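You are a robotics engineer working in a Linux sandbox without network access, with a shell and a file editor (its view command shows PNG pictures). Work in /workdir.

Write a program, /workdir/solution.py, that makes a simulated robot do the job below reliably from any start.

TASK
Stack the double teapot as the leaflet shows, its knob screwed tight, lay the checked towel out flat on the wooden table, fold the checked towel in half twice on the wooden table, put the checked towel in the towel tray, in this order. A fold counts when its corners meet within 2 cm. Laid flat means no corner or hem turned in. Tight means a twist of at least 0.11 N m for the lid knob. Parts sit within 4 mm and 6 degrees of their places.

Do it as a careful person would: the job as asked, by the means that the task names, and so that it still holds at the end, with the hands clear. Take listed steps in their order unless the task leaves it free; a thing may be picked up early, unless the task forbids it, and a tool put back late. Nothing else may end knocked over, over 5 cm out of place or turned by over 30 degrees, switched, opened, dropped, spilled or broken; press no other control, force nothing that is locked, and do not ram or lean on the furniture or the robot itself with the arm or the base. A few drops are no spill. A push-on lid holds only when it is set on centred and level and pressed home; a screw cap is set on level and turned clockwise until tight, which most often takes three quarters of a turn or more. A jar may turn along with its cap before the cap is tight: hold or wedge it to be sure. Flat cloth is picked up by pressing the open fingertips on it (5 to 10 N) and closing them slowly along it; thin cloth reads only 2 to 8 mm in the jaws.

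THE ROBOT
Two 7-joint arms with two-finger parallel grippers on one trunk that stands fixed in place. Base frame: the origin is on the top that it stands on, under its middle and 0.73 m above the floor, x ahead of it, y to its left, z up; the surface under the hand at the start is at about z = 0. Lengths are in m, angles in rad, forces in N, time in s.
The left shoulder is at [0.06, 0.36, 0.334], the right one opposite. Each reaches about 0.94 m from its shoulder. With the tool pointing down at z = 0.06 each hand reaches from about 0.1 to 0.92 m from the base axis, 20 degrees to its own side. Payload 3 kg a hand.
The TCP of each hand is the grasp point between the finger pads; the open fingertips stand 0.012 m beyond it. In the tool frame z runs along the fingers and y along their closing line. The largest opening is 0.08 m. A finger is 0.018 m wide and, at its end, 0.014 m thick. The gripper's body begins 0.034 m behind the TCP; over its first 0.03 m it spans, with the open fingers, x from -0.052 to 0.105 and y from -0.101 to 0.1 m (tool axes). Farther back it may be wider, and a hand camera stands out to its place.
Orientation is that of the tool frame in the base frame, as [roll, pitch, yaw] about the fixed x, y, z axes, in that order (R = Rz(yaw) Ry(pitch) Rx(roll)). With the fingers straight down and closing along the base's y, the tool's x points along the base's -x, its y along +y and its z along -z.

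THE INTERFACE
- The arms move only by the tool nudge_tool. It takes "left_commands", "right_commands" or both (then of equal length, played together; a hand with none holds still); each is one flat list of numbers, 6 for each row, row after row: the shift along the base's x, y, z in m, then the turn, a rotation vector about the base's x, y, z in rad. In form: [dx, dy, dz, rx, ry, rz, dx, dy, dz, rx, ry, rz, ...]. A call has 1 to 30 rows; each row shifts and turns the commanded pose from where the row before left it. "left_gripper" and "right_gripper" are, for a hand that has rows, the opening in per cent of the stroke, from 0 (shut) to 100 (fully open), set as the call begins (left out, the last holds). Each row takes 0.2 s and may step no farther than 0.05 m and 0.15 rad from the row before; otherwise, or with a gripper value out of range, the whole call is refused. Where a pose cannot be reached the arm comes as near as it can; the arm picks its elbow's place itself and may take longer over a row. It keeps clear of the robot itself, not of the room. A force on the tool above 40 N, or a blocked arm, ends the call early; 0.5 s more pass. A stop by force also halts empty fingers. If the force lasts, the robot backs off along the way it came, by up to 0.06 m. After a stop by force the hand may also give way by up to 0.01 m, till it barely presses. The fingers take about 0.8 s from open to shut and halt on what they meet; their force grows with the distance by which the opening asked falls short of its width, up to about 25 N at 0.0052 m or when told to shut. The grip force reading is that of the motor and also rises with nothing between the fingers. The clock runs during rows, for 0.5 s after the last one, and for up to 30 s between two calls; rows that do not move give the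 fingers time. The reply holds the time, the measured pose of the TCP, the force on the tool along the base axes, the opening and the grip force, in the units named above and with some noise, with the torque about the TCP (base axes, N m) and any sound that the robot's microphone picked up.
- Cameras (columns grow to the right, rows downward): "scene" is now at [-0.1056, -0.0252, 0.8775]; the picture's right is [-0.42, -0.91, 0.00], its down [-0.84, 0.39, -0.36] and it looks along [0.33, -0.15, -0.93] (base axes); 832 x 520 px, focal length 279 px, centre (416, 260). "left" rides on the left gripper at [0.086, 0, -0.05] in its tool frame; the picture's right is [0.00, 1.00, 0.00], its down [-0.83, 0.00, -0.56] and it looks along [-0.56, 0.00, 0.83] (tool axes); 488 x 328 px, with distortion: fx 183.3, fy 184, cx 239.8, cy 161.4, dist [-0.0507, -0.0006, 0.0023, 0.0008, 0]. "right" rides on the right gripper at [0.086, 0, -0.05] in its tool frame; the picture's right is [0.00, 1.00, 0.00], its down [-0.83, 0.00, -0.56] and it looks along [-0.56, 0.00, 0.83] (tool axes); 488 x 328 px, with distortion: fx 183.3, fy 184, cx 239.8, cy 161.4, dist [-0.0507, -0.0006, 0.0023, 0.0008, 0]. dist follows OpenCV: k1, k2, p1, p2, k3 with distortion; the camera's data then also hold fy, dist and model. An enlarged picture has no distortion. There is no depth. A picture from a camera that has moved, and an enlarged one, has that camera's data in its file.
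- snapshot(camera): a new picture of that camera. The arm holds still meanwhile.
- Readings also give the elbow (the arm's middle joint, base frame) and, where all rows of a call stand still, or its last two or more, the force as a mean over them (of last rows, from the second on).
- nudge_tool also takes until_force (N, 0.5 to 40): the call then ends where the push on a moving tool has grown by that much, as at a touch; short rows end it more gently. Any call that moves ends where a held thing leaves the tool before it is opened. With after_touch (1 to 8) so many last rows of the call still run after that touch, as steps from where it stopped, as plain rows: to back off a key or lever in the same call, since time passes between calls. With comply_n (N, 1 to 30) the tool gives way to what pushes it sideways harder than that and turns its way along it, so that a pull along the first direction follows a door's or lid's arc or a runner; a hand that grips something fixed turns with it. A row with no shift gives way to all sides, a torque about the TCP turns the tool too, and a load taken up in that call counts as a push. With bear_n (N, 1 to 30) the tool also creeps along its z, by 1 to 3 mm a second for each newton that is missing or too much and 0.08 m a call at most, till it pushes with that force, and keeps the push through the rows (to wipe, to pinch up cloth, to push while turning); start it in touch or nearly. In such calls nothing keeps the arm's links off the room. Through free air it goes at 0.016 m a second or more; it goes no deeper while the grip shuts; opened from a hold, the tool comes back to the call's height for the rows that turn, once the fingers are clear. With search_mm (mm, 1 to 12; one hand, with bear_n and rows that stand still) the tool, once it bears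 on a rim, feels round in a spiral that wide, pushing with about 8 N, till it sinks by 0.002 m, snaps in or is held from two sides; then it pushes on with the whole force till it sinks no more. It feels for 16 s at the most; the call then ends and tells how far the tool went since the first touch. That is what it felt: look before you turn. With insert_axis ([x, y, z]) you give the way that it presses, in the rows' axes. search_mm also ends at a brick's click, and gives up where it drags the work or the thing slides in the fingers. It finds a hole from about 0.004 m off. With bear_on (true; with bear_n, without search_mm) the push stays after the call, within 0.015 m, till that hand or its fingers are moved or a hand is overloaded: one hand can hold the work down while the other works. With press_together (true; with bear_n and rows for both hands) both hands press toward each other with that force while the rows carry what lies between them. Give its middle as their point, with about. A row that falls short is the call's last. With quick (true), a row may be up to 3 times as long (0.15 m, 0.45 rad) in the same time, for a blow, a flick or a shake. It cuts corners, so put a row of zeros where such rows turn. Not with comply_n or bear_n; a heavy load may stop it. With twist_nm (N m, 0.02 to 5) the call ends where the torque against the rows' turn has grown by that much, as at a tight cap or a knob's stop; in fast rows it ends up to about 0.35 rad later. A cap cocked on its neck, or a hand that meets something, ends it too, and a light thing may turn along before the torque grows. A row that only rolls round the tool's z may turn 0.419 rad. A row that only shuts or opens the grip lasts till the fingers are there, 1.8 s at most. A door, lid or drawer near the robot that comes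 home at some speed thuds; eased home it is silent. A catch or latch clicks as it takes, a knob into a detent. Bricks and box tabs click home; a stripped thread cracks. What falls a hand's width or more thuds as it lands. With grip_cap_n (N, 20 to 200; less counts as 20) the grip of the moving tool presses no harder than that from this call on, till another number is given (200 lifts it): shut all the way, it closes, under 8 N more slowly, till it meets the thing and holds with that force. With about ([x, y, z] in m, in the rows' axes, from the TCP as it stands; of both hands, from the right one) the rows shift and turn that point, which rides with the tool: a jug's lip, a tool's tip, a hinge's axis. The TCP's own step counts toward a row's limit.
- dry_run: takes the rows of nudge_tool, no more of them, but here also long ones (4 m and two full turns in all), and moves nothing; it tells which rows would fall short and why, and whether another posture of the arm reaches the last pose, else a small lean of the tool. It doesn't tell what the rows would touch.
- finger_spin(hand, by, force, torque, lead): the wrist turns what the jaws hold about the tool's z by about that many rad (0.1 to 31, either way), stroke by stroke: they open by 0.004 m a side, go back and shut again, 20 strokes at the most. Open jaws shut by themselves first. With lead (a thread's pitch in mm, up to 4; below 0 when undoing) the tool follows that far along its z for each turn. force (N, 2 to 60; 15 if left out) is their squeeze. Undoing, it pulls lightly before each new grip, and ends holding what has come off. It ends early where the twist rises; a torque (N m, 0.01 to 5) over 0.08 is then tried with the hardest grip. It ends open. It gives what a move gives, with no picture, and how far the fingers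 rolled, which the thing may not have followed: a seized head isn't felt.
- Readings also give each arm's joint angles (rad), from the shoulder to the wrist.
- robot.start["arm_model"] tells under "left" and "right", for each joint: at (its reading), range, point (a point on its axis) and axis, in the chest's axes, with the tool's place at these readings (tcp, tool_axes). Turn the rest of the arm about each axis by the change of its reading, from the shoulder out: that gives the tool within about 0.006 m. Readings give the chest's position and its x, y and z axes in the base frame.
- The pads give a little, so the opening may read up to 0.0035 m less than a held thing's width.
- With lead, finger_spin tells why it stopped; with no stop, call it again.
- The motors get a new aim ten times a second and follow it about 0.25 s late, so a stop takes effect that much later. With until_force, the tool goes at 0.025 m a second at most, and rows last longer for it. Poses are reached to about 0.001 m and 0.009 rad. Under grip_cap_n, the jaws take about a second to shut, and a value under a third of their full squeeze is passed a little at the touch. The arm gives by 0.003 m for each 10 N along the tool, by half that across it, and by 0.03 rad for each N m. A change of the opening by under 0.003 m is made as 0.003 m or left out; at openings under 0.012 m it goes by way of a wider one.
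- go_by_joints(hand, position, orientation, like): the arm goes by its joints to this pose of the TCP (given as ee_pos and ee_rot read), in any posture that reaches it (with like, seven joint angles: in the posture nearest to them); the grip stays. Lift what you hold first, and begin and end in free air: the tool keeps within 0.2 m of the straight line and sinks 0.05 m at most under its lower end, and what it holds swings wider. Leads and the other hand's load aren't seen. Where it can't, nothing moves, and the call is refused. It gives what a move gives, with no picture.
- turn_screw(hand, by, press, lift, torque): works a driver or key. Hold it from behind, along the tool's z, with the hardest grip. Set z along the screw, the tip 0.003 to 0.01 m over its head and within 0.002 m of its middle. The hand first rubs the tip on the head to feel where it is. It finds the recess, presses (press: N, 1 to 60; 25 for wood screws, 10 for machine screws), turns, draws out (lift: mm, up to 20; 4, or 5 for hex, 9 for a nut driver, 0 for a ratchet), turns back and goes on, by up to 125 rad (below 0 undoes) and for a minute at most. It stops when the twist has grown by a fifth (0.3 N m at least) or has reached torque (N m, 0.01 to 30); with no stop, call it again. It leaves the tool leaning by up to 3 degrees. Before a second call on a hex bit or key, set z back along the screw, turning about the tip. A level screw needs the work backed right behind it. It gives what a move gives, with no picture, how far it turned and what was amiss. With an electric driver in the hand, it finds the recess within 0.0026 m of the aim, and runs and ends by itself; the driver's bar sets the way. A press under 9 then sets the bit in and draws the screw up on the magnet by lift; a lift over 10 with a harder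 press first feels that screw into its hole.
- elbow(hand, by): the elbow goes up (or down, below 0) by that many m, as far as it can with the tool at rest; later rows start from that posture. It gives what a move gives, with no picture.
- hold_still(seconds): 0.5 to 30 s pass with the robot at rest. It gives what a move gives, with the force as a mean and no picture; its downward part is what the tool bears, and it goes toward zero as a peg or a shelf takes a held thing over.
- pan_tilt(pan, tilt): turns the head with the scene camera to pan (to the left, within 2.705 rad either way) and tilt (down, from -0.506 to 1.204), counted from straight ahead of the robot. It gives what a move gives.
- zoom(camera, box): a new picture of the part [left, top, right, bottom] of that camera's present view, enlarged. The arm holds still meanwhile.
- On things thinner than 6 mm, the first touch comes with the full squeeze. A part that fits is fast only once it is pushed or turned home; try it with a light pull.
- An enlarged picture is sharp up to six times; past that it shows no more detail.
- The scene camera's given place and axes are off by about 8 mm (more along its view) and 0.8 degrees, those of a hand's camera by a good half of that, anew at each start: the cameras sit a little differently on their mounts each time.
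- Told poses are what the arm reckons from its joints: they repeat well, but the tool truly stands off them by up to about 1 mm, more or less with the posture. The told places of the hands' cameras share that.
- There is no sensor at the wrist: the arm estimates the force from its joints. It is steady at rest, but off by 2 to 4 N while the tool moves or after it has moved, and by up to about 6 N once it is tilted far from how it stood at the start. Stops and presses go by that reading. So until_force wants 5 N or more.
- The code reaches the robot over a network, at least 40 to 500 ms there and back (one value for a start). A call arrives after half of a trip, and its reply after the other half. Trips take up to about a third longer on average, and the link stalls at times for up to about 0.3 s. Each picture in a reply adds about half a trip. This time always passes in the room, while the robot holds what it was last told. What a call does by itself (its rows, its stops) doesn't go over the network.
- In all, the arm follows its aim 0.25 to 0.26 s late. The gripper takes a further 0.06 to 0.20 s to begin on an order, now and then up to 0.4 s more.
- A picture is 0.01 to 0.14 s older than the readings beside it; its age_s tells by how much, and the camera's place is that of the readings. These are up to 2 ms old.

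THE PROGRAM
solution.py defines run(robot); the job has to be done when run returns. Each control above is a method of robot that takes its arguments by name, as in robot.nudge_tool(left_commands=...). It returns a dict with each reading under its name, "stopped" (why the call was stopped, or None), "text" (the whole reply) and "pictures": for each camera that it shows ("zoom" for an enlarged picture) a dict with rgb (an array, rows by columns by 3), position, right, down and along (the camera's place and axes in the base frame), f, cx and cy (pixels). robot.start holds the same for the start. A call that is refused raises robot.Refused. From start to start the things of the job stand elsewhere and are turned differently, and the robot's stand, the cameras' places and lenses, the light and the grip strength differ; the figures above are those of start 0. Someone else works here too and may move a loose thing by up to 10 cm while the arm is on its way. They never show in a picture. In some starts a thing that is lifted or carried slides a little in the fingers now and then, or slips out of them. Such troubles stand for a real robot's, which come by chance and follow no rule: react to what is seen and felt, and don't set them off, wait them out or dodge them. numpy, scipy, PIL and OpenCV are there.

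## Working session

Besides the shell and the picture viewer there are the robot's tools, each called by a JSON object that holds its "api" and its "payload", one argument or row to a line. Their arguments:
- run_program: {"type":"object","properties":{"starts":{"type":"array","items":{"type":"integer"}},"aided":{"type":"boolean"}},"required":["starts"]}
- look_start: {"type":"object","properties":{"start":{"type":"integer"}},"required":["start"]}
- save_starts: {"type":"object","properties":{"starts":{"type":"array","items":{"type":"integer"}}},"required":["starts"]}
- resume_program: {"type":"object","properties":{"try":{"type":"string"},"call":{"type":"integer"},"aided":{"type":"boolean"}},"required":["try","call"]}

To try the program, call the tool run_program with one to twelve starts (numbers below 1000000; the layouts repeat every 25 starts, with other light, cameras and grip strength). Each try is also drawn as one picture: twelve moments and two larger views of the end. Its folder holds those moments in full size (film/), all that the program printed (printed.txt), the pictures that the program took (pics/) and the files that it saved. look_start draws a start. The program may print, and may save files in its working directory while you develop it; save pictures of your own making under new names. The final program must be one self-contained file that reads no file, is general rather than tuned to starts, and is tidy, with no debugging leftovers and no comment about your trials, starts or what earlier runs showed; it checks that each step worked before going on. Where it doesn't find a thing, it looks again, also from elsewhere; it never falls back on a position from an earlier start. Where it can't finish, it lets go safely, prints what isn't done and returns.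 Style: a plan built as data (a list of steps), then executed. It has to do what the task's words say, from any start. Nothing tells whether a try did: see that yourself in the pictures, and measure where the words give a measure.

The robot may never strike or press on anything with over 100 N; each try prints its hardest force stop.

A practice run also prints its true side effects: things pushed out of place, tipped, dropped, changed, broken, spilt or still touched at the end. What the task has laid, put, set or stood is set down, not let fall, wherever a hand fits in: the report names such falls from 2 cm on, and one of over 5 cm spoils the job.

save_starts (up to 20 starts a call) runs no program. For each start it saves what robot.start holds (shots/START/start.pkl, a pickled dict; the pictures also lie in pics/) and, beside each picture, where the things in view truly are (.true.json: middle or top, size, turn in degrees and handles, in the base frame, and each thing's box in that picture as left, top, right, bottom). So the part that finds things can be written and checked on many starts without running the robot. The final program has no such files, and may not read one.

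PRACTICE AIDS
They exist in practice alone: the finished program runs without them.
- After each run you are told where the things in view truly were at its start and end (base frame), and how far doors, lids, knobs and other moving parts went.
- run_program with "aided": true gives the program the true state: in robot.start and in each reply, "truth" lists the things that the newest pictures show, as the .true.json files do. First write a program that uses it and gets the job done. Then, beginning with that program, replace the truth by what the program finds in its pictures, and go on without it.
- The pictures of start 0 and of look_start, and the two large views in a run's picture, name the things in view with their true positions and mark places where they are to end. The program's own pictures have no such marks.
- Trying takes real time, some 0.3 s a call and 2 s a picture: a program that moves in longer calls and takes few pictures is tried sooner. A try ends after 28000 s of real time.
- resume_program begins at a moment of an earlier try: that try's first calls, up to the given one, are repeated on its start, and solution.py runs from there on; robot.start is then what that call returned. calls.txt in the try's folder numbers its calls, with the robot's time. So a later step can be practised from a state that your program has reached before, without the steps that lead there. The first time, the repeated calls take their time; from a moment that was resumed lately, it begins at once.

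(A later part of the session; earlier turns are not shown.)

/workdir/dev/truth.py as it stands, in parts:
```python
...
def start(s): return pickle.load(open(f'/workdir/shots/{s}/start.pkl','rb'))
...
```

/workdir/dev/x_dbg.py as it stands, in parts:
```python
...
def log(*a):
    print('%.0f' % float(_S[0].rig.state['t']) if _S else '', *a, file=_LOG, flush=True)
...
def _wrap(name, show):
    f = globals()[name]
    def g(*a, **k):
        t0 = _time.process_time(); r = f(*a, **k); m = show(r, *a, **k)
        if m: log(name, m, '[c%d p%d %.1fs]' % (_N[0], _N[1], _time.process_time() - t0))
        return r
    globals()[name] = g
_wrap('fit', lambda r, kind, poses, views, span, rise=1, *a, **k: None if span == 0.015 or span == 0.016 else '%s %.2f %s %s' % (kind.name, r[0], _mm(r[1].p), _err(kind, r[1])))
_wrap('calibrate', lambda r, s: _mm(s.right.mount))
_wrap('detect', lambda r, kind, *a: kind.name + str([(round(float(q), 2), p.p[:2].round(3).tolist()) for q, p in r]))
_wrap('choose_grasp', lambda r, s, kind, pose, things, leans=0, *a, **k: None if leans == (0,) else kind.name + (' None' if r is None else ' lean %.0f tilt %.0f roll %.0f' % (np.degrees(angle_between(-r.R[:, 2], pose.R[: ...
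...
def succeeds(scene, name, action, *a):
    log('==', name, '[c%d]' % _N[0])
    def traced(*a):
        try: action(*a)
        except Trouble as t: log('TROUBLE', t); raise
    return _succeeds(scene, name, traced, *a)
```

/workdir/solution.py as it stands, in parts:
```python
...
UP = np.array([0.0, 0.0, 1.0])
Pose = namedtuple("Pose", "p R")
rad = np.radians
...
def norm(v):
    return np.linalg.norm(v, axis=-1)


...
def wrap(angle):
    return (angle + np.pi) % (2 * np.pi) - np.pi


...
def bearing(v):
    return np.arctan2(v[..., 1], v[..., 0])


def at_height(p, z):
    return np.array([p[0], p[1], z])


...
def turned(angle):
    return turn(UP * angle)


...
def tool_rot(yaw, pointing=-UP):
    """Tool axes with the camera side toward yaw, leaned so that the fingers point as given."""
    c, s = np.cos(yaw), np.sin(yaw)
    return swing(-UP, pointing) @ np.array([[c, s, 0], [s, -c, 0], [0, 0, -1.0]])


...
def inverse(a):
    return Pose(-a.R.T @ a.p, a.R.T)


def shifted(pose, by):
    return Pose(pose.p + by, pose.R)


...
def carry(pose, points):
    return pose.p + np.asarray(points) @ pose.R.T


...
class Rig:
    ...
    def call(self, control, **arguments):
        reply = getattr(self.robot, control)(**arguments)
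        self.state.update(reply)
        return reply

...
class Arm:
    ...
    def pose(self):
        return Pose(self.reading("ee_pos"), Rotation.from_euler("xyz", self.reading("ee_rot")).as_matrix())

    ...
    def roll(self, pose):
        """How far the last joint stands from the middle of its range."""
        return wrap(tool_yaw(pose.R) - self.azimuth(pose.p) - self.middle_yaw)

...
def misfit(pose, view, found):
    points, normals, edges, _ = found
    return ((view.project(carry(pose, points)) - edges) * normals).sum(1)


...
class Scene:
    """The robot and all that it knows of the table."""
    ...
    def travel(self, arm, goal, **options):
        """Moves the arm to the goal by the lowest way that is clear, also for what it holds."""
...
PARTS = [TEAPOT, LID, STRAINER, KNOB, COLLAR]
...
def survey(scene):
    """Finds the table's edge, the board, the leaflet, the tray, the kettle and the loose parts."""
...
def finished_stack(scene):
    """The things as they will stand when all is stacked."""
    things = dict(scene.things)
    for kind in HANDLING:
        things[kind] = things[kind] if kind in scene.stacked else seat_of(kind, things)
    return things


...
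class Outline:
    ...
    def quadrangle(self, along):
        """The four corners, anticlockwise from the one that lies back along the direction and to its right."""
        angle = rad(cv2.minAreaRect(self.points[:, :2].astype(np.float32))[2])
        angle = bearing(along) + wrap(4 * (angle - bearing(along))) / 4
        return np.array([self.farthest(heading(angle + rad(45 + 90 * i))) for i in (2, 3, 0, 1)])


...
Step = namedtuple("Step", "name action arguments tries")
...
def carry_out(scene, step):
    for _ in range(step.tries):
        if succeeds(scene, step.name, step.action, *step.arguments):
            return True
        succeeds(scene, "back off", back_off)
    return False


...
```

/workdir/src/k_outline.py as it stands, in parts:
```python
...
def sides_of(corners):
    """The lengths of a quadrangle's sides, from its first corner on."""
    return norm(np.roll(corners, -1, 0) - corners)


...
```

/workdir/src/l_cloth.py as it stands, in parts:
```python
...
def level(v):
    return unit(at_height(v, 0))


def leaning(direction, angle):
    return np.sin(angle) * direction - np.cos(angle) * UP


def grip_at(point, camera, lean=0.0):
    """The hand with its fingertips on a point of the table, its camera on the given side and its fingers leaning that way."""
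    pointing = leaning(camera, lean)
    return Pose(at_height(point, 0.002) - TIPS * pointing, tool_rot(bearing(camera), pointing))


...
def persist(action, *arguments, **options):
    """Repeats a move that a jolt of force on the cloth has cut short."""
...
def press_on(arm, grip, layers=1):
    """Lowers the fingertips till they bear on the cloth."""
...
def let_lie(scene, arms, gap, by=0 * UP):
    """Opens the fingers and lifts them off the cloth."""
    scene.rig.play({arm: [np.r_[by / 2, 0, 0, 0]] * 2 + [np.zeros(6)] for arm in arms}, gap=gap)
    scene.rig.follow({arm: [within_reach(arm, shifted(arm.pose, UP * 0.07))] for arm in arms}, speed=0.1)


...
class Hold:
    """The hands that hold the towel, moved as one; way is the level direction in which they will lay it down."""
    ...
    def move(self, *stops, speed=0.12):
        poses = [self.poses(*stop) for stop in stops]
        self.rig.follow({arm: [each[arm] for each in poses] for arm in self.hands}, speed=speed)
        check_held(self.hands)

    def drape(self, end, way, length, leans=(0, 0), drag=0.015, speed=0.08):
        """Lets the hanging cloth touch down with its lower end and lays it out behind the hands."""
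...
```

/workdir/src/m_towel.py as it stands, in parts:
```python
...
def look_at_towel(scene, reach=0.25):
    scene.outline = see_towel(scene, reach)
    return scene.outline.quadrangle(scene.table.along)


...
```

```bash
cd /workdir && cat > dev/x_t.py <<'E'
# ---- towel harness
_L={0: [0.5923, 0.0338, 0.3231], 1: [0.6083, -0.0785, 0.3212], 2: [0.4851, -0.0084, 0.3271], 3: [0.6003, -0.0188, 0.306], 4: [0.6047, 0.0371, 0.3303], 5: [0.4834, -0.0389, 0.3798], 6: [0.6394, 0.0254, 0.3905], 7: [0.5347, 0.0123, 0.3251], 8: [0.5367, -0.0232, 0.3087], 9: [0.5669, 0.0525, 0.3565], 10: [0.557, -0.0549, 0.3454], 11: [0.5328, 0.0478, 0.3874], 12: [0.5755, 0.0202, 0.2984], 13: [0.6123, 0.01, 0.343], 14: [0.4835, -0.0402, 0.3624], 15: [0.6558, 0.0258, 0.3743], 16: [0.6169, -0.0519, 0.2944], 17: [0.5571, -0.0508, 0.3551], 18: [0.5583, -0.0457, 0.3456], 19: [0.5971, -0.0014, 0.3179], 20: [0.5279, -0.0221, 0.2838], 21: [0.4845, 0.0264, 0.3851], 22: [0.5513, -0.0948, 0.3177], 23: [0.4846, 0.0174, 0.3115], 24: [0.5566, -0.0557, 0.3205]}
def which(robot): return min(_L,key=lambda s:np.linalg.norm(np.array(_L[s])-robot.start['left_ee_pos']))
def ts(p):
    T=_S[0].table; return str(np.round(np.asarray(p)@np.array([T.along,T.out,UP]).T*1000).astype(int).tolist()).replace(' ','')
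def truth(): return np.array(_TR['checked towel']['own_corners'])
def spread(C): return int(1000*max(norm(a-b) for a in C for b in C))
def _look(r,sc,*a):
    m='%.4f %s mis %.0f c%d'%(sc.outline.area,np.round(1000*sides_of(r)).astype(int),1000*sc.outline.misfit(r),_N[0])
    if 'checked towel' in _TR:
        C=truth(); A=sc.outline.area
        if A>0.09: m+=' open %s top %s err %s at %s'%(_TR['checked towel']['lies_open'],_TR['checked towel']['top_z'],ts(r-C[[1,2,3,0]]),ts(C[0]))
        elif norm(C[0]-C[1])<0.08 and norm(C[0]-C[3])>0.2: m+=' F1 %s %s hem %s'%(ts(C[0]-C[1]),ts(C[3]-C[2]),ts(r[:2].mean(0)-C.mean(0)))
        elif spread(C)<150: m+=' F2 %d %s'%(spread(C),ts(C-r[norm(r-C.mean(0)).argmin()]))
    log('  see',m)
_wrap('look_at_towel',_look)
_wrap('pinch',lambda r,sc,g,*a:log('  pinch',*['%s %.1f'%(a.name[0],1000*a.gap) for a in g]))
_wrap('slide',lambda r,sc,g,by:log('  slide',ts(by)))
def peek(a): a.rig.call('zoom',camera=a.name,box=[120,110,360,271])
def quick_survey(sc):
    PARTS.clear(); survey(sc); T=sc.table
    if 'wooden table' in _TR: log('edge err %.0f facing %.1f'%(1000*(T.edge-np.array(_TR['wooden table']['top'])@T.out-0.395),np.degrees(T.facing)+90-_TR['wooden table']['yaw']),'tray',sc.tray is not None and ts(sc.tray.p-at_height(_TR['towel tray'].get('top',_TR['towel tray'].get('centre')),0)),'leaflet',sc.leaflet is not None)
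    sc.things=finished_stack(sc)
def to_tray(sc,kind,w=0.05,out=0.01,tilt=6,zend=0.045,drag=0.015):
    arm,T=sc.right,sc.table; Q=sc.outline.quadrangle(T.along); mid=Q.mean(0)
    point={'A':Q[0],'B':Q[1:3].mean(0),'D':Q[2]}[kind]; way=level(point-mid); length=2*norm(point-mid)
    cam=max((np.cross(UP,way)*s for s in (1,-1)),key=lambda c:-abs(arm.roll(grip_at(point,c)))); th=rad(tilt)
    grip=Pose(at_height(point-way*(w/2-out-0.012*np.sin(th)),0.012+(w/2+0.014)*np.sin(th)),tool_rot(bearing(cam),leaning(-way,th)))
    sc.travel(arm,shifted(grip,UP*0.04),gap=w); press_on(arm,grip,3); z=arm.pose.p[2]; peek(arm)
    for k in range(1,6): persist(arm.nudge,-way*w/10-UP*w/10*np.sin(th)*(k<5),2,gap=w*(1-k/5))
    persist(arm.set_gap,0); peek(arm); log('  scoop',kind,'dz %.1f gap %.1f'%(1000*(z-grip.p[2]),1000*arm.gap))
    hold=Hold(sc,[arm],way); R=turned(wrap(2*(bearing(sc.tray.R[:,0])-bearing(Q[1]+Q[2]-Q[0]-Q[3])))/2)
    hold.move((at_height(mid+0.3*(point-mid),length+0.03),way),speed=0.08); peek(arm); log('  hang',spread(truth()),ts(truth()-arm.pose.p))
    end=at_height(sc.tray.p+R@(point-mid-0.025*way),zend); way=R@way
    hold.move((at_height(end-way*length,length+0.04),way)); hold.drape(end,way,length-0.015,drag=drag,speed=0.06); peek(arm)
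    let_lie(sc,[arm],0.04); sc.towel=sc.tray.p; Q=look_at_towel(sc,0.17); log('  in tray',(1000*carry(inverse(sc.tray),Q)[:,:2]).round().tolist())
E
cat > dev/x_e.py <<'E'
def run(robot):
    sc=Scene(robot); n=which(robot); i=[0,2,4,6,8,9,10,14,17,18,19,22].index(n)
    TUNE.update(lift=(0.04,0.06)[i%2]); log(TUNE)
    if not carry_out(sc,Step('survey',quick_survey,(),2)): return
    if not carry_out(sc,Step('lay',lay_flat,(),3)): return
    if not succeeds(sc,'fold1',fold_once) and not 0.045<sc.outline.area<0.065: return
    if not succeeds(sc,'fold2',fold_twice) and not sc.outline.area<0.04: return
    succeeds(sc,'tray',to_tray,'ABD'[i%3])
E
cat > mx <<'E'
./mk dev/x_dbg.py dev/x_t.py "$@" dev/x_e.py
E
python - <<'E'
p='/workdir/dev/x_dbg.py'; s=open(p).read()
s=s.replace("_wrap('fit', lambda","if 0: _wrap('fit', lambda").replace("_wrap('detect',","if 0: _wrap('detect',")
open(p,'w').write(s)
E
./mx; python -m pyflakes solution.py 2>/dev/null | head
```

```text
(no output)
```

{"api": "run_program", "payload": {
  "starts": [0,2,4,6,8,9,10,14,17,18,19,22],
  "aided": true
}}

```text
start 0: the program ran to its end; ended at 204 s after 104 calls; force stops 0; side effects: none; picture: runs/042_start0/film.png
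truly, at the start (base frame, m): enamel kettle middle [0.559, -0.315, 0.06], turned 45.0 degrees; enamel teapot middle [0.643, -0.446, 0.05], turned 45.0 degrees; tea strainer middle [0.757, -0.478, 0.028], turned 127.0 degrees; teapot lid middle [0.852, -0.378, 0.02], turned 0.0 degrees; knob collar middle [0.612, -0.112, 0.004], turned 166.0 degrees; lid knob middle [0.751, -0.333, 0.02], turned -158.0 degrees; checked towel middle [0.356, -0.076, 0.01], its own corners [[0.54, -0.034, 0.001], [0.321, 0.109, 0.019], [0.355, -0.083, 0.014], [0.387, -0.279, 0.002]], 59% lying open; wooden table top [0.265, -0.251, 0.0], turned 135.0 degrees; towel tray top [0.182, 0.142, 0.004], turned 123.0 degrees; teapot leaflet middle [0.471, -0.629, 0.133], turned 139.0 degrees; drying board middle [0.622, -0.339, 0.005], turned 135.0 degrees
truly, at the end (base frame, m): enamel kettle middle [0.559, -0.315, 0.06], turned 45.0 degrees; enamel teapot middle [0.643, -0.446, 0.05], turned 45.0 degrees; tea strainer middle [0.757, -0.478, 0.028], turned 127.0 degrees; teapot lid middle [0.852, -0.378, 0.02], turned 0.0 degrees; knob collar middle [0.612, -0.112, 0.004], turned 166.0 degrees; lid knob middle [0.751, -0.333, 0.02], turned -158.0 degrees; checked towel middle [0.436, -0.036, 0.002], its own corners [[0.257, 0.008, 0.002], [0.264, 0.002, 0.004], [0.47, -0.207, 0.001], [0.467, -0.197, 0.001]], 52% lying open; wooden table top [0.265, -0.251, 0.0], turned 135.0 degrees; towel tray top [0.182, 0.142, 0.004], turned 123.0 degrees; towel tray middle [0.182, 0.142, 0.015], turned 123.0 degrees; drying board middle [0.622, -0.339, 0.005], turned 135.0 degrees
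lay: the towel does not lie flat
lay: the towel does not lie flat
fold2: the towel is no longer where it was

start 2: the program ran to its end; ended at 39 s after 25 calls; force stops 0; side effects: none; picture: runs/042_start2/film.png
truly, at the start (base frame, m): enamel kettle middle [0.396, -0.524, 0.06], turned 0.0 degrees; enamel teapot middle [0.364, -0.676, 0.05], turned 0.0 degrees; tea strainer middle [0.519, -0.755, 0.032], turned 6.0 degrees; teapot lid middle [0.598, -0.668, 0.026], turned 81.0 degrees; knob collar middle [0.569, -0.51, 0.014], turned -161.0 degrees; lid knob middle [0.58, -0.424, 0.01], turned 43.0 degrees; checked towel middle [0.437, -0.214, 0.01], its own corners [[0.56, -0.356, 0.001], [0.588, -0.083, 0.001], [0.429, -0.217, 0.013], [0.272, -0.336, 0.002]], 59% lying open; wooden table top [0.21, -0.265, 0.0], turned 90.0 degrees; towel tray top [0.352, 0.113, 0.004], turned 65.0 degrees; teapot leaflet middle [0.09, -0.705, 0.133], turned 93.0 degrees; towel tray middle [0.352, 0.113, 0.015], turned 65.0 degrees
truly, at the end (base frame, m): enamel kettle middle [0.396, -0.524, 0.06], turned 0.0 degrees; enamel teapot middle [0.364, -0.676, 0.05], turned 0.0 degrees; tea strainer middle [0.519, -0.755, 0.032], turned 6.0 degrees; teapot lid middle [0.598, -0.668, 0.026], turned 81.0 degrees; knob collar middle [0.569, -0.51, 0.014], turned -161.0 degrees; lid knob middle [0.58, -0.424, 0.01], turned 43.0 degrees; checked towel middle [0.437, -0.214, 0.01], its own corners [[0.56, -0.356, 0.001], [0.588, -0.083, 0.001], [0.429, -0.217, 0.013], [0.272, -0.336, 0.002]], 59% lying open; wooden table top [0.21, -0.265, 0.0], turned 90.0 degrees; towel tray top [0.352, 0.113, 0.004], turned 65.0 degrees; drying board middle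 [0.425, -0.586, 0.005], turned 90.0 degrees; teapot leaflet middle [0.09, -0.705, 0.133], turned 93.0 degrees
lay: no clear way for the right arm
lay: no clear way for the right arm
lay: no clear way for the right arm

start 4: the program ran to its end; ended at 88 s after 51 calls; force stops 0; side effects: none; picture: runs/042_start4/film.png
truly, at the start (base frame, m): enamel kettle middle [0.577, -0.32, 0.06], turned 46.0 degrees; enamel teapot middle [0.664, -0.449, 0.05], turned 46.0 degrees; tea strainer middle [0.853, -0.41, 0.026], turned 29.0 degrees; teapot lid middle [0.734, -0.272, 0.03], turned 136.0 degrees; knob collar middle [0.445, -0.237, 0.004], turned 134.0 degrees; lid knob middle [0.782, -0.232, 0.01], turned -175.0 degrees; checked towel middle [0.381, -0.027, 0.01], its own corners [[0.568, -0.008, 0.001], [0.358, 0.173, 0.001], [0.378, -0.034, 0.013], [0.386, -0.232, 0.002]], 60% lying open; wooden table top [0.265, -0.251, 0.0], turned 135.0 degrees; towel tray top [0.193, 0.149, 0.004], turned 146.0 degrees; teapot leaflet middle [0.469, -0.655, 0.133], turned 119.0 degrees; drying board middle [0.641, -0.342, 0.005], turned 136.0 degrees
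truly, at the end (base frame, m): enamel kettle middle [0.577, -0.32, 0.06], turned 46.0 degrees; enamel teapot middle [0.664, -0.449, 0.05], turned 46.0 degrees; tea strainer middle [0.853, -0.41, 0.026], turned 29.0 degrees; teapot lid middle [0.734, -0.272, 0.03], turned 136.0 degrees; knob collar middle [0.445, -0.237, 0.004], turned 134.0 degrees; lid knob middle [0.782, -0.232, 0.01], turned -175.0 degrees; checked towel middle [0.395, -0.091, 0.002], its own corners [[0.432, 0.145, 0.001], [0.157, -0.099, 0.001], [0.339, -0.328, 0.001], [0.625, -0.057, 0.001]], 96% lying open; wooden table top [0.265, -0.251, 0.0], turned 135.0 degrees; towel tray top [0.193, 0.149, 0.004], turned 146.0 degrees; towel tray middle [0.193, 0.149, 0.015], turned 146.0 degrees; drying board middle [0.641, -0.342, 0.005], turned 136.0 degrees
lay: the towel does not lie flat
lay: no short side of the towel lies open
lay: the towel is no longer where it was

start 6: the program ran to its end; ended at 184 s after 83 calls; force stops 1, the hardest at 40 N; side effects: none; picture: runs/042_start6/film.png
truly, at the start (base frame, m): enamel kettle middle [0.559, -0.315, 0.06], turned 45.0 degrees; enamel teapot middle [0.746, -0.462, 0.045], turned 141.0 degrees; tea strainer middle [0.779, -0.324, 0.038], turned -160.0 degrees; teapot lid middle [0.716, -0.271, 0.03], turned 135.0 degrees; knob collar middle [0.638, -0.092, 0.004], turned 46.0 degrees; lid knob middle [0.743, -0.208, 0.01], turned -8.0 degrees; checked towel middle [0.325, -0.135, 0.01], its own corners [[0.512, -0.127, 0.001], [0.317, 0.065, 0.001], [0.323, -0.143, 0.013], [0.317, -0.34, 0.002]], 60% lying open; wooden table top [0.265, -0.251, 0.0], turned 135.0 degrees; towel tray top [0.171, 0.154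, 0.004], turned 120.0 degrees; teapot leaflet middle [0.456, -0.608, 0.133], turned 137.0 degrees; drying board middle [0.622, -0.339, 0.005], turned 135.0 degrees
truly, at the end (base frame, m): enamel kettle middle [0.559, -0.315, 0.06], turned 45.0 degrees; enamel teapot middle [0.746, -0.462, 0.045], turned 141.0 degrees; tea strainer middle [0.779, -0.324, 0.038], turned -160.0 degrees; teapot lid middle [0.716, -0.271, 0.03], turned 135.0 degrees; knob collar middle [0.638, -0.092, 0.004], turned 46.0 degrees; lid knob middle [0.743, -0.208, 0.01], turned -8.0 degrees; checked towel middle [0.39, -0.106, 0.001], its own corners [[0.405, 0.148, 0.001], [0.154, -0.152, 0.001], [0.366, -0.348, 0.001], [0.617, -0.052, 0.004]], 100% lying open; wooden table top [0.265, -0.251, 0.0], turned 135.0 degrees; towel tray top [0.171, 0.154, 0.004], turned 120.0 degrees
lay: the towel does not lie flat
lay: the towel does not lie flat
lay: the towel does not lie flat

start 8: the program ran to its end; ended at 133 s after 59 calls; force stops 0; side effects: none; picture: runs/042_start8/film.png
truly, at the start (base frame, m): enamel kettle middle [0.559, -0.315, 0.06], turned 45.0 degrees; enamel teapot middle [0.643, -0.446, 0.05], turned 45.0 degrees; tea strainer middle [0.796, -0.44, 0.028], turned -114.0 degrees; teapot lid middle [0.777, -0.231, 0.021], turned -125.0 degrees; knob collar middle [0.536, -0.085, 0.005], turned 112.0 degrees; lid knob middle [0.751, -0.489, 0.01], turned 125.0 degrees; checked towel middle [0.393, -0.059, 0.01], its own corners [[0.577, -0.021, 0.001], [0.353, 0.137, 0.001], [0.391, -0.066, 0.012], [0.418, -0.262, 0.002]], 59% lying open; wooden table top [0.265, -0.251, 0.0], turned 135.0 degrees; towel tray top [0.192, 0.142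, 0.004], turned 139.0 degrees; teapot leaflet middle [0.46, -0.613, 0.133], turned 139.0 degrees; drying board middle [0.622, -0.339, 0.005], turned 135.0 degrees
truly, at the end (base frame, m): enamel kettle middle [0.559, -0.315, 0.06], turned 45.0 degrees; enamel teapot middle [0.643, -0.446, 0.05], turned 45.0 degrees; tea strainer middle [0.796, -0.44, 0.028], turned -114.0 degrees; teapot lid middle [0.777, -0.231, 0.021], turned -125.0 degrees; knob collar middle [0.551, -0.108, 0.004], turned -96.0 degrees; lid knob middle [0.751, -0.489, 0.01], turned 125.0 degrees; checked towel middle [0.398, -0.067, 0.01], its own corners [[0.607, -0.061, 0.001], [0.428, 0.123, 0.001], [0.193, -0.015, 0.011], [0.447, -0.277, 0.002]], 75% lying open; wooden table top [0.265, -0.251, 0.0], turned 135.0 degrees; towel tray top [0.192, 0.142, 0.004], turned 139.0 degrees; towel tray middle [0.192, 0.142, 0.015], turned 139.0 degrees
lay: the towel does not lie flat
lay: the left arm falls short
back off: the right arm falls short
lay: the left arm falls short
back off: the right arm falls short

start 9: the program ran to its end; ended at 203 s after 99 calls; force stops 1, the hardest at 40 N; side effects: none; picture: runs/042_start9/film.png
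truly, at the start (base frame, m): enamel kettle middle [0.523, -0.28, 0.06], turned 45.0 degrees; enamel teapot middle [0.608, -0.411, 0.05], turned 45.0 degrees; tea strainer middle [0.743, -0.435, 0.028], turned 123.0 degrees; teapot lid middle [0.653, -0.172, 0.03], turned -129.0 degrees; knob collar middle [0.801, -0.359, 0.004], turned 76.0 degrees; lid knob middle [0.719, -0.314, 0.02], turned 67.0 degrees; checked towel middle [0.354, -0.063, 0.01], its own corners [[0.539, -0.028, 0.001], [0.317, 0.134, 0.001], [0.353, -0.07, 0.013], [0.375, -0.267, 0.002]], 59% lying open; wooden table top [0.23, -0.216, 0.0], turned 135.0 degrees; towel tray top [0.164, 0.176, 0.004], turned 123.0 degrees; teapot leaflet middle [0.409, -0.563, 0.133], turned 140.0 degrees; drying board middle [0.587, -0.304, 0.005], turned 135.0 degrees
truly, at the end (base frame, m): enamel kettle middle [0.523, -0.28, 0.06], turned 45.0 degrees; enamel teapot middle [0.608, -0.411, 0.05], turned 45.0 degrees; tea strainer middle [0.743, -0.435, 0.028], turned 123.0 degrees; teapot lid middle [0.653, -0.172, 0.03], turned -129.0 degrees; knob collar middle [0.801, -0.359, 0.004], turned 76.0 degrees; lid knob middle [0.719, -0.314, 0.02], turned 67.0 degrees; checked towel middle [0.396, -0.005, 0.002], its own corners [[0.216, 0.037, 0.003], [0.225, 0.03, 0.004], [0.433, -0.176, 0.001], [0.431, -0.163, 0.002]], 52% lying open; wooden table top [0.23, -0.216, 0.0], turned 135.0 degrees; towel tray top [0.164, 0.176, 0.004], turned 123.0 degrees; towel tray middle [0.164, 0.176, 0.015], turned 123.0 degrees; drying board middle [0.587, -0.304, 0.005], turned 135.0 degrees
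lay: the towel does not lie flat
fold2: the towel is no longer where it was

start 10: the program ran to its end; ended at 117 s after 59 calls; force stops 1, the hardest at 40 N; side effects: none; picture: runs/042_start10/film.png
truly, at the start (base frame, m): enamel kettle middle [0.372, -0.518, 0.06], turned 0.0 degrees; enamel teapot middle [0.339, -0.67, 0.05], turned 0.0 degrees; tea strainer middle [0.419, -0.772, 0.028], turned -91.0 degrees; teapot lid middle [0.502, -0.679, 0.03], turned 175.0 degrees; knob collar middle [0.549, -0.342, 0.004], turned -88.0 degrees; lid knob middle [0.525, -0.57, 0.02], turned -174.0 degrees; checked towel middle [0.348, -0.244, 0.01], its own corners [[0.512, -0.336, 0.001], [0.447, -0.069, 0.001], [0.344, -0.247, 0.013], [0.234, -0.414, 0.002]], 60% lying open; wooden table top [0.21, -0.265, 0.0], turned 90.0 degrees; towel tray top [0.362, 0.058, 0.004], turned 86.0 degrees; teapot leaflet middle [0.109, -0.71, 0.133], turned 86.0 degrees; towel tray middle [0.362, 0.058, 0.015], turned 86.0 degrees; drying board middle [0.4, -0.58, 0.005], turned 90.0 degrees
truly, at the end (base frame, m): enamel kettle middle [0.372, -0.518, 0.06], turned 0.0 degrees; enamel teapot middle [0.339, -0.67, 0.05], turned 0.0 degrees; tea strainer middle [0.419, -0.772, 0.028], turned -91.0 degrees; teapot lid middle [0.502, -0.679, 0.03], turned 175.0 degrees; knob collar middle [0.549, -0.342, 0.004], turned -88.0 degrees; lid knob middle [0.525, -0.57, 0.02], turned -174.0 degrees; checked towel middle [0.406, -0.238, 0.002], its own corners [[0.601, -0.098, 0.018], [0.227, -0.082, 0.001], [0.202, -0.371, 0.001], [0.599, -0.363, 0.001]], 95% lying open; wooden table top [0.21, -0.265, 0.0], turned 90.0 degrees; towel tray top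 [0.362, 0.058, 0.004], turned 86.0 degrees
lay: no short side of the towel lies open
lay: no short side of the towel lies open
lay: the towel does not lie flat

start 14: the program ran to its end; ended at 106 s after 60 calls; force stops 0; side effects: none; picture: runs/042_start14/film.png
truly, at the start (base frame, m): enamel kettle middle [0.596, -0.341, 0.06], turned 50.0 degrees; enamel teapot middle [0.781, -0.502, 0.041], turned 127.0 degrees; tea strainer middle [0.851, -0.335, 0.038], turned -118.0 degrees; teapot lid middle [0.763, -0.209, 0.025], turned 142.0 degrees; knob collar middle [0.487, -0.212, 0.004], turned -83.0 degrees; lid knob middle [0.595, -0.074, 0.01], turned 151.0 degrees; checked towel middle [0.343, -0.101, 0.01], its own corners [[0.531, -0.101, 0.001], [0.344, 0.099, 0.001], [0.341, -0.109, 0.013], [0.328, -0.306, 0.002]], 60% lying open; wooden table top [0.265, -0.251, 0.0], turned 135.0 degrees; towel tray top [0.18, 0.158, 0.004], turned 138.0 degrees; teapot leaflet middle [0.494, -0.611, 0.133], turned 134.0 degrees
truly, at the end (base frame, m): enamel kettle middle [0.596, -0.341, 0.06], turned 50.0 degrees; enamel teapot middle [0.781, -0.502, 0.041], turned 127.0 degrees; tea strainer middle [0.851, -0.335, 0.038], turned -118.0 degrees; teapot lid middle [0.763, -0.209, 0.025], turned 142.0 degrees; knob collar middle [0.487, -0.212, 0.004], turned -83.0 degrees; lid knob middle [0.595, -0.074, 0.01], turned 151.0 degrees; checked towel middle [0.394, -0.129, 0.002], its own corners [[0.419, 0.122, 0.001], [0.156, -0.166, 0.001], [0.362, -0.371, 0.002], [0.618, -0.087, 0.024]], 99% lying open; wooden table top [0.265, -0.251, 0.0], turned 135.0 degrees; towel tray top [0.18, 0.158, 0.004], turned 138.0 degrees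; towel tray middle [0.18, 0.158, 0.015], turned 138.0 degrees; drying board middle [0.661, -0.36, 0.005], turned 140.0 degrees
lay: the towel does not lie flat
lay: the towel is no longer where it was
lay: the towel is no longer where it was

start 17: the program ran to its end; ended at 166 s after 82 calls; force stops 0; side effects: none; picture: runs/042_start17/film.png
truly, at the start (base frame, m): enamel kettle middle [0.559, -0.315, 0.06], turned 45.0 degrees; enamel teapot middle [0.643, -0.446, 0.05], turned 45.0 degrees; tea strainer middle [0.81, -0.436, 0.028], turned 46.0 degrees; teapot lid middle [0.711, -0.206, 0.03], turned -113.0 degrees; knob collar middle [0.843, -0.371, 0.004], turned -67.0 degrees; lid knob middle [0.615, -0.077, 0.01], turned 43.0 degrees; checked towel middle [0.365, -0.117, 0.01], its own corners [[0.553, -0.107, 0.001], [0.354, 0.083, 0.001], [0.363, -0.124, 0.013], [0.361, -0.322, 0.002]], 59% lying open; wooden table top [0.265, -0.251, 0.0], turned 135.0 degrees; towel tray top [0.168, 0.143, 0.004], turned 126.0 degrees; teapot leaflet middle [0.456, -0.652, 0.133], turned 125.0 degrees; drying board middle [0.622, -0.339, 0.005], turned 135.0 degrees
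truly, at the end (base frame, m): enamel kettle middle [0.559, -0.315, 0.06], turned 45.0 degrees; enamel teapot middle [0.643, -0.446, 0.05], turned 45.0 degrees; tea strainer middle [0.81, -0.436, 0.028], turned 46.0 degrees; teapot lid middle [0.711, -0.206, 0.03], turned -113.0 degrees; knob collar middle [0.843, -0.371, 0.004], turned -67.0 degrees; lid knob middle [0.658, -0.108, 0.01], turned 141.0 degrees; checked towel middle [0.388, -0.11, 0.001], its own corners [[0.411, 0.145, 0.001], [0.15, -0.153, 0.001], [0.362, -0.352, 0.001], [0.618, -0.058, 0.01]], 100% lying open; wooden table top [0.265, -0.251, 0.0], turned 135.0 degrees; towel tray top [0.168, 0.143, 0.004], turned 126.0 degrees
lay: the towel does not lie flat
lay: the towel does not lie flat
lay: the towel does not lie flat

start 18: the program ran to its end; ended at 150 s after 86 calls; force stops 0; side effects: none; picture: runs/042_start18/film.png
truly, at the start (base frame, m): enamel kettle middle [0.581, -0.327, 0.06], turned 43.0 degrees; enamel teapot middle [0.721, -0.509, 0.046], turned 53.0 degrees; tea strainer middle [0.894, -0.39, 0.026], turned -139.0 degrees; teapot lid middle [0.791, -0.29, 0.03], turned 123.0 degrees; knob collar middle [0.739, -0.226, 0.014], turned -129.0 degrees; lid knob middle [0.657, -0.149, 0.02], turned 137.0 degrees; checked towel middle [0.37, -0.15, 0.01], its own corners [[0.557, -0.157, 0.001], [0.377, 0.05, 0.001], [0.367, -0.157, 0.013], [0.346, -0.354, 0.002]], 59% lying open; wooden table top [0.265, -0.251, 0.0], turned 135.0 degrees; towel tray top [0.134, 0.155, 0.004], turned 132.0 degrees; drying board middle [0.645, -0.353, 0.005], turned 133.0 degrees; teapot leaflet middle [0.49, -0.67, 0.133], turned 124.0 degrees
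truly, at the end (base frame, m): enamel kettle middle [0.581, -0.327, 0.06], turned 43.0 degrees; enamel teapot middle [0.721, -0.509, 0.046], turned 53.0 degrees; tea strainer middle [0.894, -0.39, 0.026], turned -139.0 degrees; teapot lid middle [0.791, -0.29, 0.03], turned 123.0 degrees; knob collar middle [0.739, -0.226, 0.014], turned -129.0 degrees; lid knob middle [0.657, -0.149, 0.02], turned 137.0 degrees; checked towel middle [0.393, -0.074, 0.009], its own corners [[0.592, -0.065, 0.001], [0.444, 0.091, 0.001], [0.205, 0.011, 0.001], [0.419, -0.27, 0.002]], 65% lying open; wooden table top [0.265, -0.251, 0.0], turned 135.0 degrees; towel tray top [0.134, 0.155, 0.004], turned 132.0 degrees
lay: the towel does not lie flat
lay: no short side of the towel lies open
lay: no short side of the towel lies open

start 19: the program ran to its end; ended at 110 s after 60 calls; force stops 0; side effects: none; picture: runs/042_start19/film.png
truly, at the start (base frame, m): enamel kettle middle [0.598, -0.35, 0.06], turned 46.0 degrees; enamel teapot middle [0.751, -0.515, 0.047], turned -179.0 degrees; tea strainer middle [0.875, -0.355, 0.038], turned -76.0 degrees; teapot lid middle [0.755, -0.302, 0.03], turned 136.0 degrees; knob collar middle [0.527, -0.145, 0.004], turned 67.0 degrees; lid knob middle [0.586, -0.122, 0.01], turned 48.0 degrees; checked towel middle [0.331, -0.089, 0.01], its own corners [[0.519, -0.092, 0.001], [0.334, 0.111, 0.001], [0.328, -0.097, 0.013], [0.313, -0.294, 0.002]], 59% lying open; wooden table top [0.265, -0.251, 0.0], turned 135.0 degrees; towel tray top [0.151, 0.179, 0.004], turned 141.0 degrees; drying board middle [0.663, -0.372, 0.005], turned 136.0 degrees; teapot leaflet middle [0.48, -0.653, 0.133], turned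 128.0 degrees
truly, at the end (base frame, m): enamel kettle middle [0.598, -0.35, 0.06], turned 46.0 degrees; enamel teapot middle [0.751, -0.515, 0.047], turned -179.0 degrees; tea strainer middle [0.875, -0.355, 0.038], turned -76.0 degrees; teapot lid middle [0.755, -0.302, 0.03], turned 136.0 degrees; knob collar middle [0.527, -0.145, 0.004], turned 67.0 degrees; lid knob middle [0.586, -0.122, 0.01], turned 48.0 degrees; checked towel middle [0.39, -0.122, 0.001], its own corners [[0.415, 0.131, 0.001], [0.152, -0.161, 0.001], [0.359, -0.363, 0.001], [0.621, -0.079, 0.001]], 99% lying open; wooden table top [0.265, -0.251, 0.0], turned 135.0 degrees; towel tray top [0.151, 0.179, 0.004], turned 141.0 degrees; towel tray middle [0.151, 0.179, 0.015], turned 141.0 degrees; drying board middle [0.663, -0.372, 0.005], turned 136.0 degrees
lay: the towel does not lie flat
lay: the towel is no longer where it was
lay: the towel is no longer where it was

start 22: the program ran to its end; ended at 154 s after 82 calls; force stops 0; side effects: none; picture: runs/042_start22/film.png
truly, at the start (base frame, m): enamel kettle middle [0.57, -0.386, 0.06], turned 46.0 degrees; enamel teapot middle [0.658, -0.515, 0.05], turned 46.0 degrees; tea strainer middle [0.864, -0.374, 0.028], turned 30.0 degrees; teapot lid middle [0.727, -0.338, 0.03], turned 136.0 degrees; knob collar middle [0.816, -0.602, 0.004], turned 1.0 degrees; lid knob middle [0.605, -0.183, 0.01], turned 104.0 degrees; checked towel middle [0.352, -0.211, 0.01], its own corners [[0.537, -0.18, 0.001], [0.318, -0.013, 0.001], [0.351, -0.219, 0.013], [0.37, -0.415, 0.002]], 60% lying open; wooden table top [0.265, -0.322, 0.0], turned 135.0 degrees; towel tray top [0.175, 0.12, 0.004], turned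 137.0 degrees; teapot leaflet middle [0.481, -0.71, 0.133], turned 143.0 degrees
truly, at the end (base frame, m): enamel kettle middle [0.57, -0.386, 0.06], turned 46.0 degrees; enamel teapot middle [0.658, -0.515, 0.05], turned 46.0 degrees; tea strainer middle [0.864, -0.374, 0.028], turned 30.0 degrees; teapot lid middle [0.727, -0.338, 0.03], turned 136.0 degrees; knob collar middle [0.816, -0.602, 0.004], turned 1.0 degrees; lid knob middle [0.605, -0.183, 0.01], turned 104.0 degrees; checked towel middle [0.376, -0.175, 0.001], its own corners [[0.398, 0.08, 0.001], [0.138, -0.216, 0.001], [0.347, -0.419, 0.001], [0.607, -0.122, 0.001]], 100% lying open; wooden table top [0.265, -0.322, 0.0], turned 135.0 degrees; towel tray top [0.175, 0.12, 0.004], turned 137.0 degrees
lay: the towel does not lie flat
lay: the towel does not lie flat
lay: the towel does not lie flat
```

```bash
cd /workdir; ./lg 042 190 | grep -v "calibrate\|unshear\|== survey"
```

```text
-- 042_start0
20 edge err 3 facing 0.0 tray [6,4,0] leaflet True
20 == lay [c16]
26   see 0.0675 [168 283 267 302] mis 34 c19
47   pinch l 2.8 r 2.6
70   see 0.1134 [291 401 299 388] mis 17 c38 open 0.99 top 0.014 err [[1,0,-1],[2,-1,-1],[3,9,-5],[-4,-5,-1]] at [182,394,1]
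70 TROUBLE the towel does not lie flat
70 == back off [c38]
70 == lay [c38]
72   see 0.1127 [290 386 297 388] mis 13 c41 open 0.99 top 0.014 err [[1,0,-1],[1,0,-1],[4,-4,-5],[-2,-4,-1]] at [182,394,1]
89   pinch l 2.4 r 2.6
112   see 0.1134 [292 390 301 392] mis 15 c60 open 1.0 top 0.015 err [[0,1,-1],[1,-2,-1],[5,-1,-5],[-6,-3,-1]] at [184,393,1]
112 TROUBLE the towel does not lie flat
112 == back off [c60]
112 == lay [c60]
114   see 0.1133 [292 391 299 391] mis 14 c63 open 1.0 top 0.015 err [[0,1,-1],[1,-1,-1],[7,0,-5],[-3,-3,-1]] at [184,393,1]
134   pinch l 2.8 r 2.6
158   see 0.1136 [290 391 300 393] mis 12 c82 open 1.0 top 0.014 err [[2,0,-1],[1,-1,-1],[7,-2,-3],[-1,-4,-1]] at [183,397,1]
158 == fold1 [c82]
178   pinch l 2.8 r 2.8
197   see 0.0597 [301 200 303 201] mis 8 c101 F1 [-9,-1,-2] [-9,5,0] hem [1,-2,-2]
197 == fold2 [c101]
204 TROUBLE the towel is no longer where it was
-- 042_start10
25 edge err 6 facing -0.5 tray [6,11,0] leaflet True
25 == lay [c16]
31   see 0.0672 [170 281 274 301] mis 29 c19
44   slide [-71,71,0]
48   see 0.0602 [170 282 211 299] mis 39 c26
58   slide [-55,0,0]
61   see 0.0538 [171 271 166 297] mis 43 c33
61 TROUBLE no short side of the towel lies open
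61 == back off [c33]
61 == lay [c33]
64   see 0.0540 [173 271 165 298] mis 42 c36
64 TROUBLE no short side of the towel lies open
64 == back off [c36]
64 == lay [c36]
66   see 0.0539 [170 272 164 299] mis 44 c39
82    call 47 in row 1 (right hand): the force on the tool passed its limit at 40 N (t [] [0.3568, -0.3555, 0.0146]
90   pinch l 3.7 r 2.1
116   see 0.1086 [290 389 280 388] mis 22 c59 open 0.95 top 0.026 err [[1,2,-1],[1,0,-1],[8,-8,-1],[-7,16,-18]] at [93,602,18]
116 TROUBLE the towel does not lie flat
116 == back off [c59]
-- 042_start14
21 edge err -4 facing 0.0 tray [9,-1,0] leaflet True
21 == lay [c16]
27   see 0.0680 [172 284 275 305] mis 31 c19
48   pinch l 2.9 r 2.9
73   see 0.1146 [292 396 299 387] mis 14 c38 open 0.99 top 0.029 err [[0,1,-1],[2,0,-2],[7,13,-24],[-4,-3,-1]] at [210,383,1]
73 TROUBLE the towel does not lie flat
73 == back off [c38]
73 == lay [c38]
75   see 0.1142 [294 396 296 388] mis 14 c41 open 0.99 top 0.029 err [[0,1,-1],[3,1,-2],[4,15,-24],[-4,-1,-1]] at [210,383,1]
82 TROUBLE the towel is no longer where it was
82 == back off [c45]
87 == lay [c49]
94   see 0.1142 [292 397 297 387] mis 15 c52 open 0.99 top 0.029 err [[1,1,-1],[1,1,-2],[4,16,-24],[-5,-3,-1]] at [210,383,1]
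100 TROUBLE the towel is no longer where it was
100 == back off [c56]
-- 042_start17
22 edge err -3 facing -0.5 tray [19,-1,0] leaflet True
22 == lay [c16]
27   see 0.0683 [168 282 274 304] mis 29 c19
50   pinch l 2.9 r 2.6
74   see 0.1143 [290 403 308 389] mis 14 c38 open 0.99 top 0.014 err [[2,2,-1],[2,-2,-1],[17,10,-10],[0,0,-1]] at [183,391,1]
74 TROUBLE the towel does not lie flat
74 == back off [c38]
74 == lay [c38]
77   see 0.1142 [291 400 295 387] mis 17 c41 open 0.99 top 0.014 err [[1,3,-1],[3,-2,-1],[8,7,-10],[3,0,-1]] at [183,391,1]
94   pinch l 2.6 r 1.9
118   see 0.1150 [290 394 292 394] mis 15 c60 open 1.0 top 0.009 err [[2,3,-1],[3,-3,-1],[1,-1,-4],[2,1,-1]] at [177,400,1]
118 TROUBLE the towel does not lie flat
118 == back off [c60]
118 == lay [c60]
120   see 0.1149 [290 394 292 397] mis 17 c63 open 1.0 top 0.009 err [[1,1,-1],[2,-3,-1],[0,-1,-4],[2,3,-1]] at [177,400,1]
142   pinch l 2.4 r 3.6
166   see 0.1171 [292 410 304 414] mis 26 c82 open 1.0 top 0.013 err [[2,2,-1],[3,-2,-1],[9,19,-10],[-6,19,-1]] at [185,395,1]
166 TROUBLE the towel does not lie flat
166 == back off [c82]
-- 042_start18
20 edge err 3 facing 0.0 tray [11,-1,0] leaflet True
20 == lay [c16]
26   see 0.0670 [167 283 273 305] mis 30 c19
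36   slide [-35,0,0]
40   see 0.0637 [143 279 279 305] mis 30 c26
50   slide [-35,0,0]
54   see 0.0595 [139 247 285 306] mis 31 c33
63   slide [-35,0,0]
66   see 0.0627 [146 267 266 299] mis 47 c40
83   pinch l 2.7 r 2.3
106   see 0.0870 [383 265 268 275] mis 52 c59
106 TROUBLE the towel does not lie flat
106 == back off [c59]
106 == lay [c59]
108   see 0.0872 [383 266 270 274] mis 52 c62
118   slide [35,0,0]
121   see 0.0834 [379 265 238 276] mis 57 c69
130   slide [35,0,0]
134   see 0.0773 [370 265 220 250] mis 66 c76
134 TROUBLE no short side of the towel lies open
134 == back off [c76]
134 == lay [c76]
136   see 0.0773 [369 265 224 252] mis 66 c79
146   slide [-31,-31,0]
150   see 0.0731 [349 261 223 251] mis 59 c86
150 TROUBLE no short side of the towel lies open
150 == back off [c86]
-- 042_start19
23 edge err -4 facing 0.0 tray [11,-2,0] leaflet True
23 == lay [c16]
29   see 0.0683 [172 284 275 304] mis 30 c19
51   pinch l 2.9 r 2.5
76   see 0.1141 [290 385 303 397] mis 14 c38 open 0.99 top 0.022 err [[-1,0,-1],[1,0,-1],[4,-1,-1],[-4,4,-1]] at [201,386,1]
76 TROUBLE the towel does not lie flat
76 == back off [c38]
76 == lay [c38]
78   see 0.1141 [292 386 301 393] mis 13 c41 open 0.99 top 0.022 err [[-1,0,-1],[2,0,-1],[4,-1,-1],[-3,1,-1]] at [201,386,1]
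85 TROUBLE the towel is no longer where it was
85 == back off [c45]
91 == lay [c49]
97   see 0.1140 [291 385 303 394] mis 15 c52 open 0.99 top 0.022 err [[0,1,-1],[2,0,-1],[4,-1,-1],[-5,2,-1]] at [201,386,1]
104 TROUBLE the towel is no longer where it was
104 == back off [c56]
-- 042_start2
27 edge err 5 facing -0.5 tray [7,8,0] leaflet True
27 == lay [c16]
29 TROUBLE no clear way for the right arm
29 == back off [c17]
32 == lay [c19]
33 TROUBLE no clear way for the right arm
33 == back off [c20]
35 == lay [c22]
36 TROUBLE no clear way for the right arm
36 == back off [c23]
-- 042_start22
21 edge err -2 facing 0.5 tray [7,2,0] leaflet True
21 == lay [c16]
26   see 0.0679 [169 284 276 307] mis 28 c19
43   pinch l 2.4 r 2.4
69   see 0.1131 [290 391 299 388] mis 15 c38 open 0.98 top 0.011 err [[2,2,-2],[1,2,-1],[2,0,-1],[-6,4,-1]] at [231,347,1]
69 TROUBLE the towel does not lie flat
69 == back off [c38]
69 == lay [c38]
71   see 0.1131 [290 392 298 388] mis 15 c41 open 0.98 top 0.011 err [[1,3,-2],[1,2,-1],[2,1,-1],[-5,4,-1]] at [231,347,1]
87   pinch l 2.4 r 2.4
111   see 0.1146 [292 392 299 392] mis 14 c60 open 0.99 top 0.009 err [[1,3,-1],[2,1,-1],[2,-2,-1],[-4,0,-1]] at [229,335,1]
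111 TROUBLE the towel does not lie flat
111 == back off [c60]
111 == lay [c60]
113   see 0.1148 [291 392 300 393] mis 13 c63 open 0.99 top 0.009 err [[1,3,-1],[1,1,-1],[3,-1,-1],[-4,1,-1]] at [229,335,1]
130   pinch l 2.4 r 2.4
153   see 0.1150 [292 392 301 394] mis 14 c82 open 1.0 top 0.009 err [[0,1,-1],[1,2,-1],[4,-1,-1],[-6,1,-1]] at [228,336,1]
153 TROUBLE the towel does not lie flat
153 == back off [c82]
-- 042_start4
22 edge err 3 facing 0.0 tray [3,-1,0] leaflet True
22 == lay [c16]
28   see 0.0677 [171 284 275 304] mis 29 c19
49   pinch l 2.7 r 2.6
73   see 0.1107 [293 390 316 372] mis 42 c38 open 0.96 top 0.019 err [[1,1,-1],[1,0,-1],[4,-4,-1],[-32,6,-1]] at [203,408,1]
73 TROUBLE the towel does not lie flat
73 == back off [c38]
73 == lay [c38]
75   see 0.1110 [294 390 290 370] mis 24 c41 open 0.96 top 0.019 err [[0,2,-1],[2,1,-1],[3,-3,-1],[-7,4,-1]] at [203,408,1]
75 TROUBLE no short side of the towel lies open
75 == back off [c41]
75 == lay [c41]
77   see 0.1108 [294 390 290 370] mis 23 c44 open 0.96 top 0.019 err [[0,1,-1],[1,2,-1],[4,-2,-1],[-6,4,-1]] at [203,408,1]
84 TROUBLE the towel is no longer where it was
84 == back off [c47]
-- 042_start6
27 edge err -1 facing 0.0 tray [13,-2,0] leaflet True
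27 == lay [c16]
34   see 0.0675 [169 281 274 305] mis 30 c19
54    call 28 in row 1 (right hand): the force on the tool passed its limit at 40 N (t [] [0.3168, -0.3135, 0.0155]
56   pinch l 2.2 r 2.6
83   see 0.1127 [292 391 300 388] mis 17 c39 open 0.99 top 0.011 err [[0,-2,-1],[3,-3,-1],[6,-3,-1],[-5,-4,-1]] at [182,387,1]
83 TROUBLE the towel does not lie flat
83 == back off [c39]
83 == lay [c39]
86   see 0.1127 [291 388 303 391] mis 19 c42 open 0.99 top 0.011 err [[1,-2,-1],[4,-1,-1],[6,-5,-1],[-8,0,-1]] at [182,387,1]
107   pinch l 2.6 r 3.0
133   see 0.1138 [290 387 299 394] mis 13 c61 open 1.0 top 0.011 err [[1,-2,-1],[2,-2,-1],[7,-5,-1],[-2,-4,-1]] at [186,392,1]
133 TROUBLE the towel does not lie flat
133 == back off [c61]
133 == lay [c61]
136   see 0.1138 [291 387 299 396] mis 15 c64 open 1.0 top 0.011 err [[-1,-2,-1],[1,-2,-1],[7,-5,-1],[-2,-2,-1]] at [186,392,1]
157   pinch l 2.2 r 2.6
183   see 0.1130 [290 388 302 391] mis 17 c83 open 1.0 top 0.015 err [[0,0,-1],[2,-2,-1],[6,-2,-4],[-5,-1,-1]] at [182,391,1]
183 TROUBLE the towel does not lie flat
183 == back off [c83]
-- 042_start8
27 edge err -1 facing 0.0 tray [9,-1,0] leaflet True
27 == lay [c16]
34   see 0.0673 [168 283 272 303] mis 29 c19
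46   slide [-35,0,0]
50   see 0.0625 [171 241 274 303] mis 30 c26
75   pinch l 2.3 r 3.8
101   see 0.0849 [364 261 270 271] mis 41 c45
101 TROUBLE the towel does not lie flat
101 == back off [c45]
101 == lay [c45]
104   see 0.0847 [362 260 269 272] mis 41 c48
112    call 50  ['left hand e arm can: row 5 (row 5: the arm would meet the other arm; short by 0.022 m and 0.017 rad)'] [0.4095, 0.0987, 0.0622]
112 TROUBLE the left arm falls short
112 == back off [c50]
115    call 52  ['right handthe arm can: row 1 (row 1: the arm would meet the other arm; short by 0.005 m and 0.0 rad)'] [0.4094, 0.099, 0.0643]
115 TROUBLE the right arm falls short
115 == lay [c52]
122   see 0.0846 [363 260 268 273] mis 41 c55
130    call 57  ['left hand e arm can: row 5 (row 5: the arm would meet the other arm; short by 0.023 m and 0.017 rad)'] [0.4091, 0.0983, 0.0648]
130 TROUBLE the left arm falls short
130 == back off [c57]
133    call 59  ['right handthe arm can: row 1 (row 1: the arm would meet the other arm; short by 0.007 m and 0.0 rad)'] [0.4096, 0.0992, 0.0647]
133 TROUBLE the right arm falls short
-- 042_start9
24 edge err -3 facing 0.5 tray [14,-6,0] leaflet True
24 == lay [c16]
31   see 0.0681 [166 285 275 308] mis 30 c19
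42   slide [-31,-31,0]
46   see 0.0647 [140 284 288 306] mis 27 c26
62    call 34 in row 1 (right hand): the force on the tool passed its limit at 40 N (t [] [0.3309, -0.2362, 0.0141]
67   pinch l 2.5 r 2.5
92   see 0.1146 [292 394 303 394] mis 15 c46 open 1.0 top 0.01 err [[0,2,-1],[4,-2,-1],[8,0,-1],[-4,4,-1]] at [136,384,1]
92 TROUBLE the towel does not lie flat
92 == back off [c46]
92 == lay [c46]
95   see 0.1147 [291 391 303 393] mis 15 c49 open 1.0 top 0.01 err [[1,2,-1],[4,-1,-1],[8,-2,-1],[-4,2,-1]] at [136,384,1]
105   slide [0,-35,0]
111   see 0.1131 [292 389 291 393] mis 16 c58 open 0.98 top 0.012 err [[1,2,-1],[4,-2,-1],[6,-4,-1],[-1,4,-1]] at [141,383,1]
129   pinch l 2.5 r 2.5
153   see 0.1150 [292 388 298 401] mis 10 c77 open 1.0 top 0.01 err [[0,1,-1],[2,-2,-1],[8,-4,-1],[1,6,-1]] at [136,389,1]
153 == fold1 [c77]
176   pinch l 2.8 r 2.8
196   see 0.0604 [303 202 306 201] mis 10 c96 F1 [-11,-1,-1] [-11,8,1] hem [2,-1,-2]
196 == fold2 [c96]
203 TROUBLE the towel is no longer where it was
```

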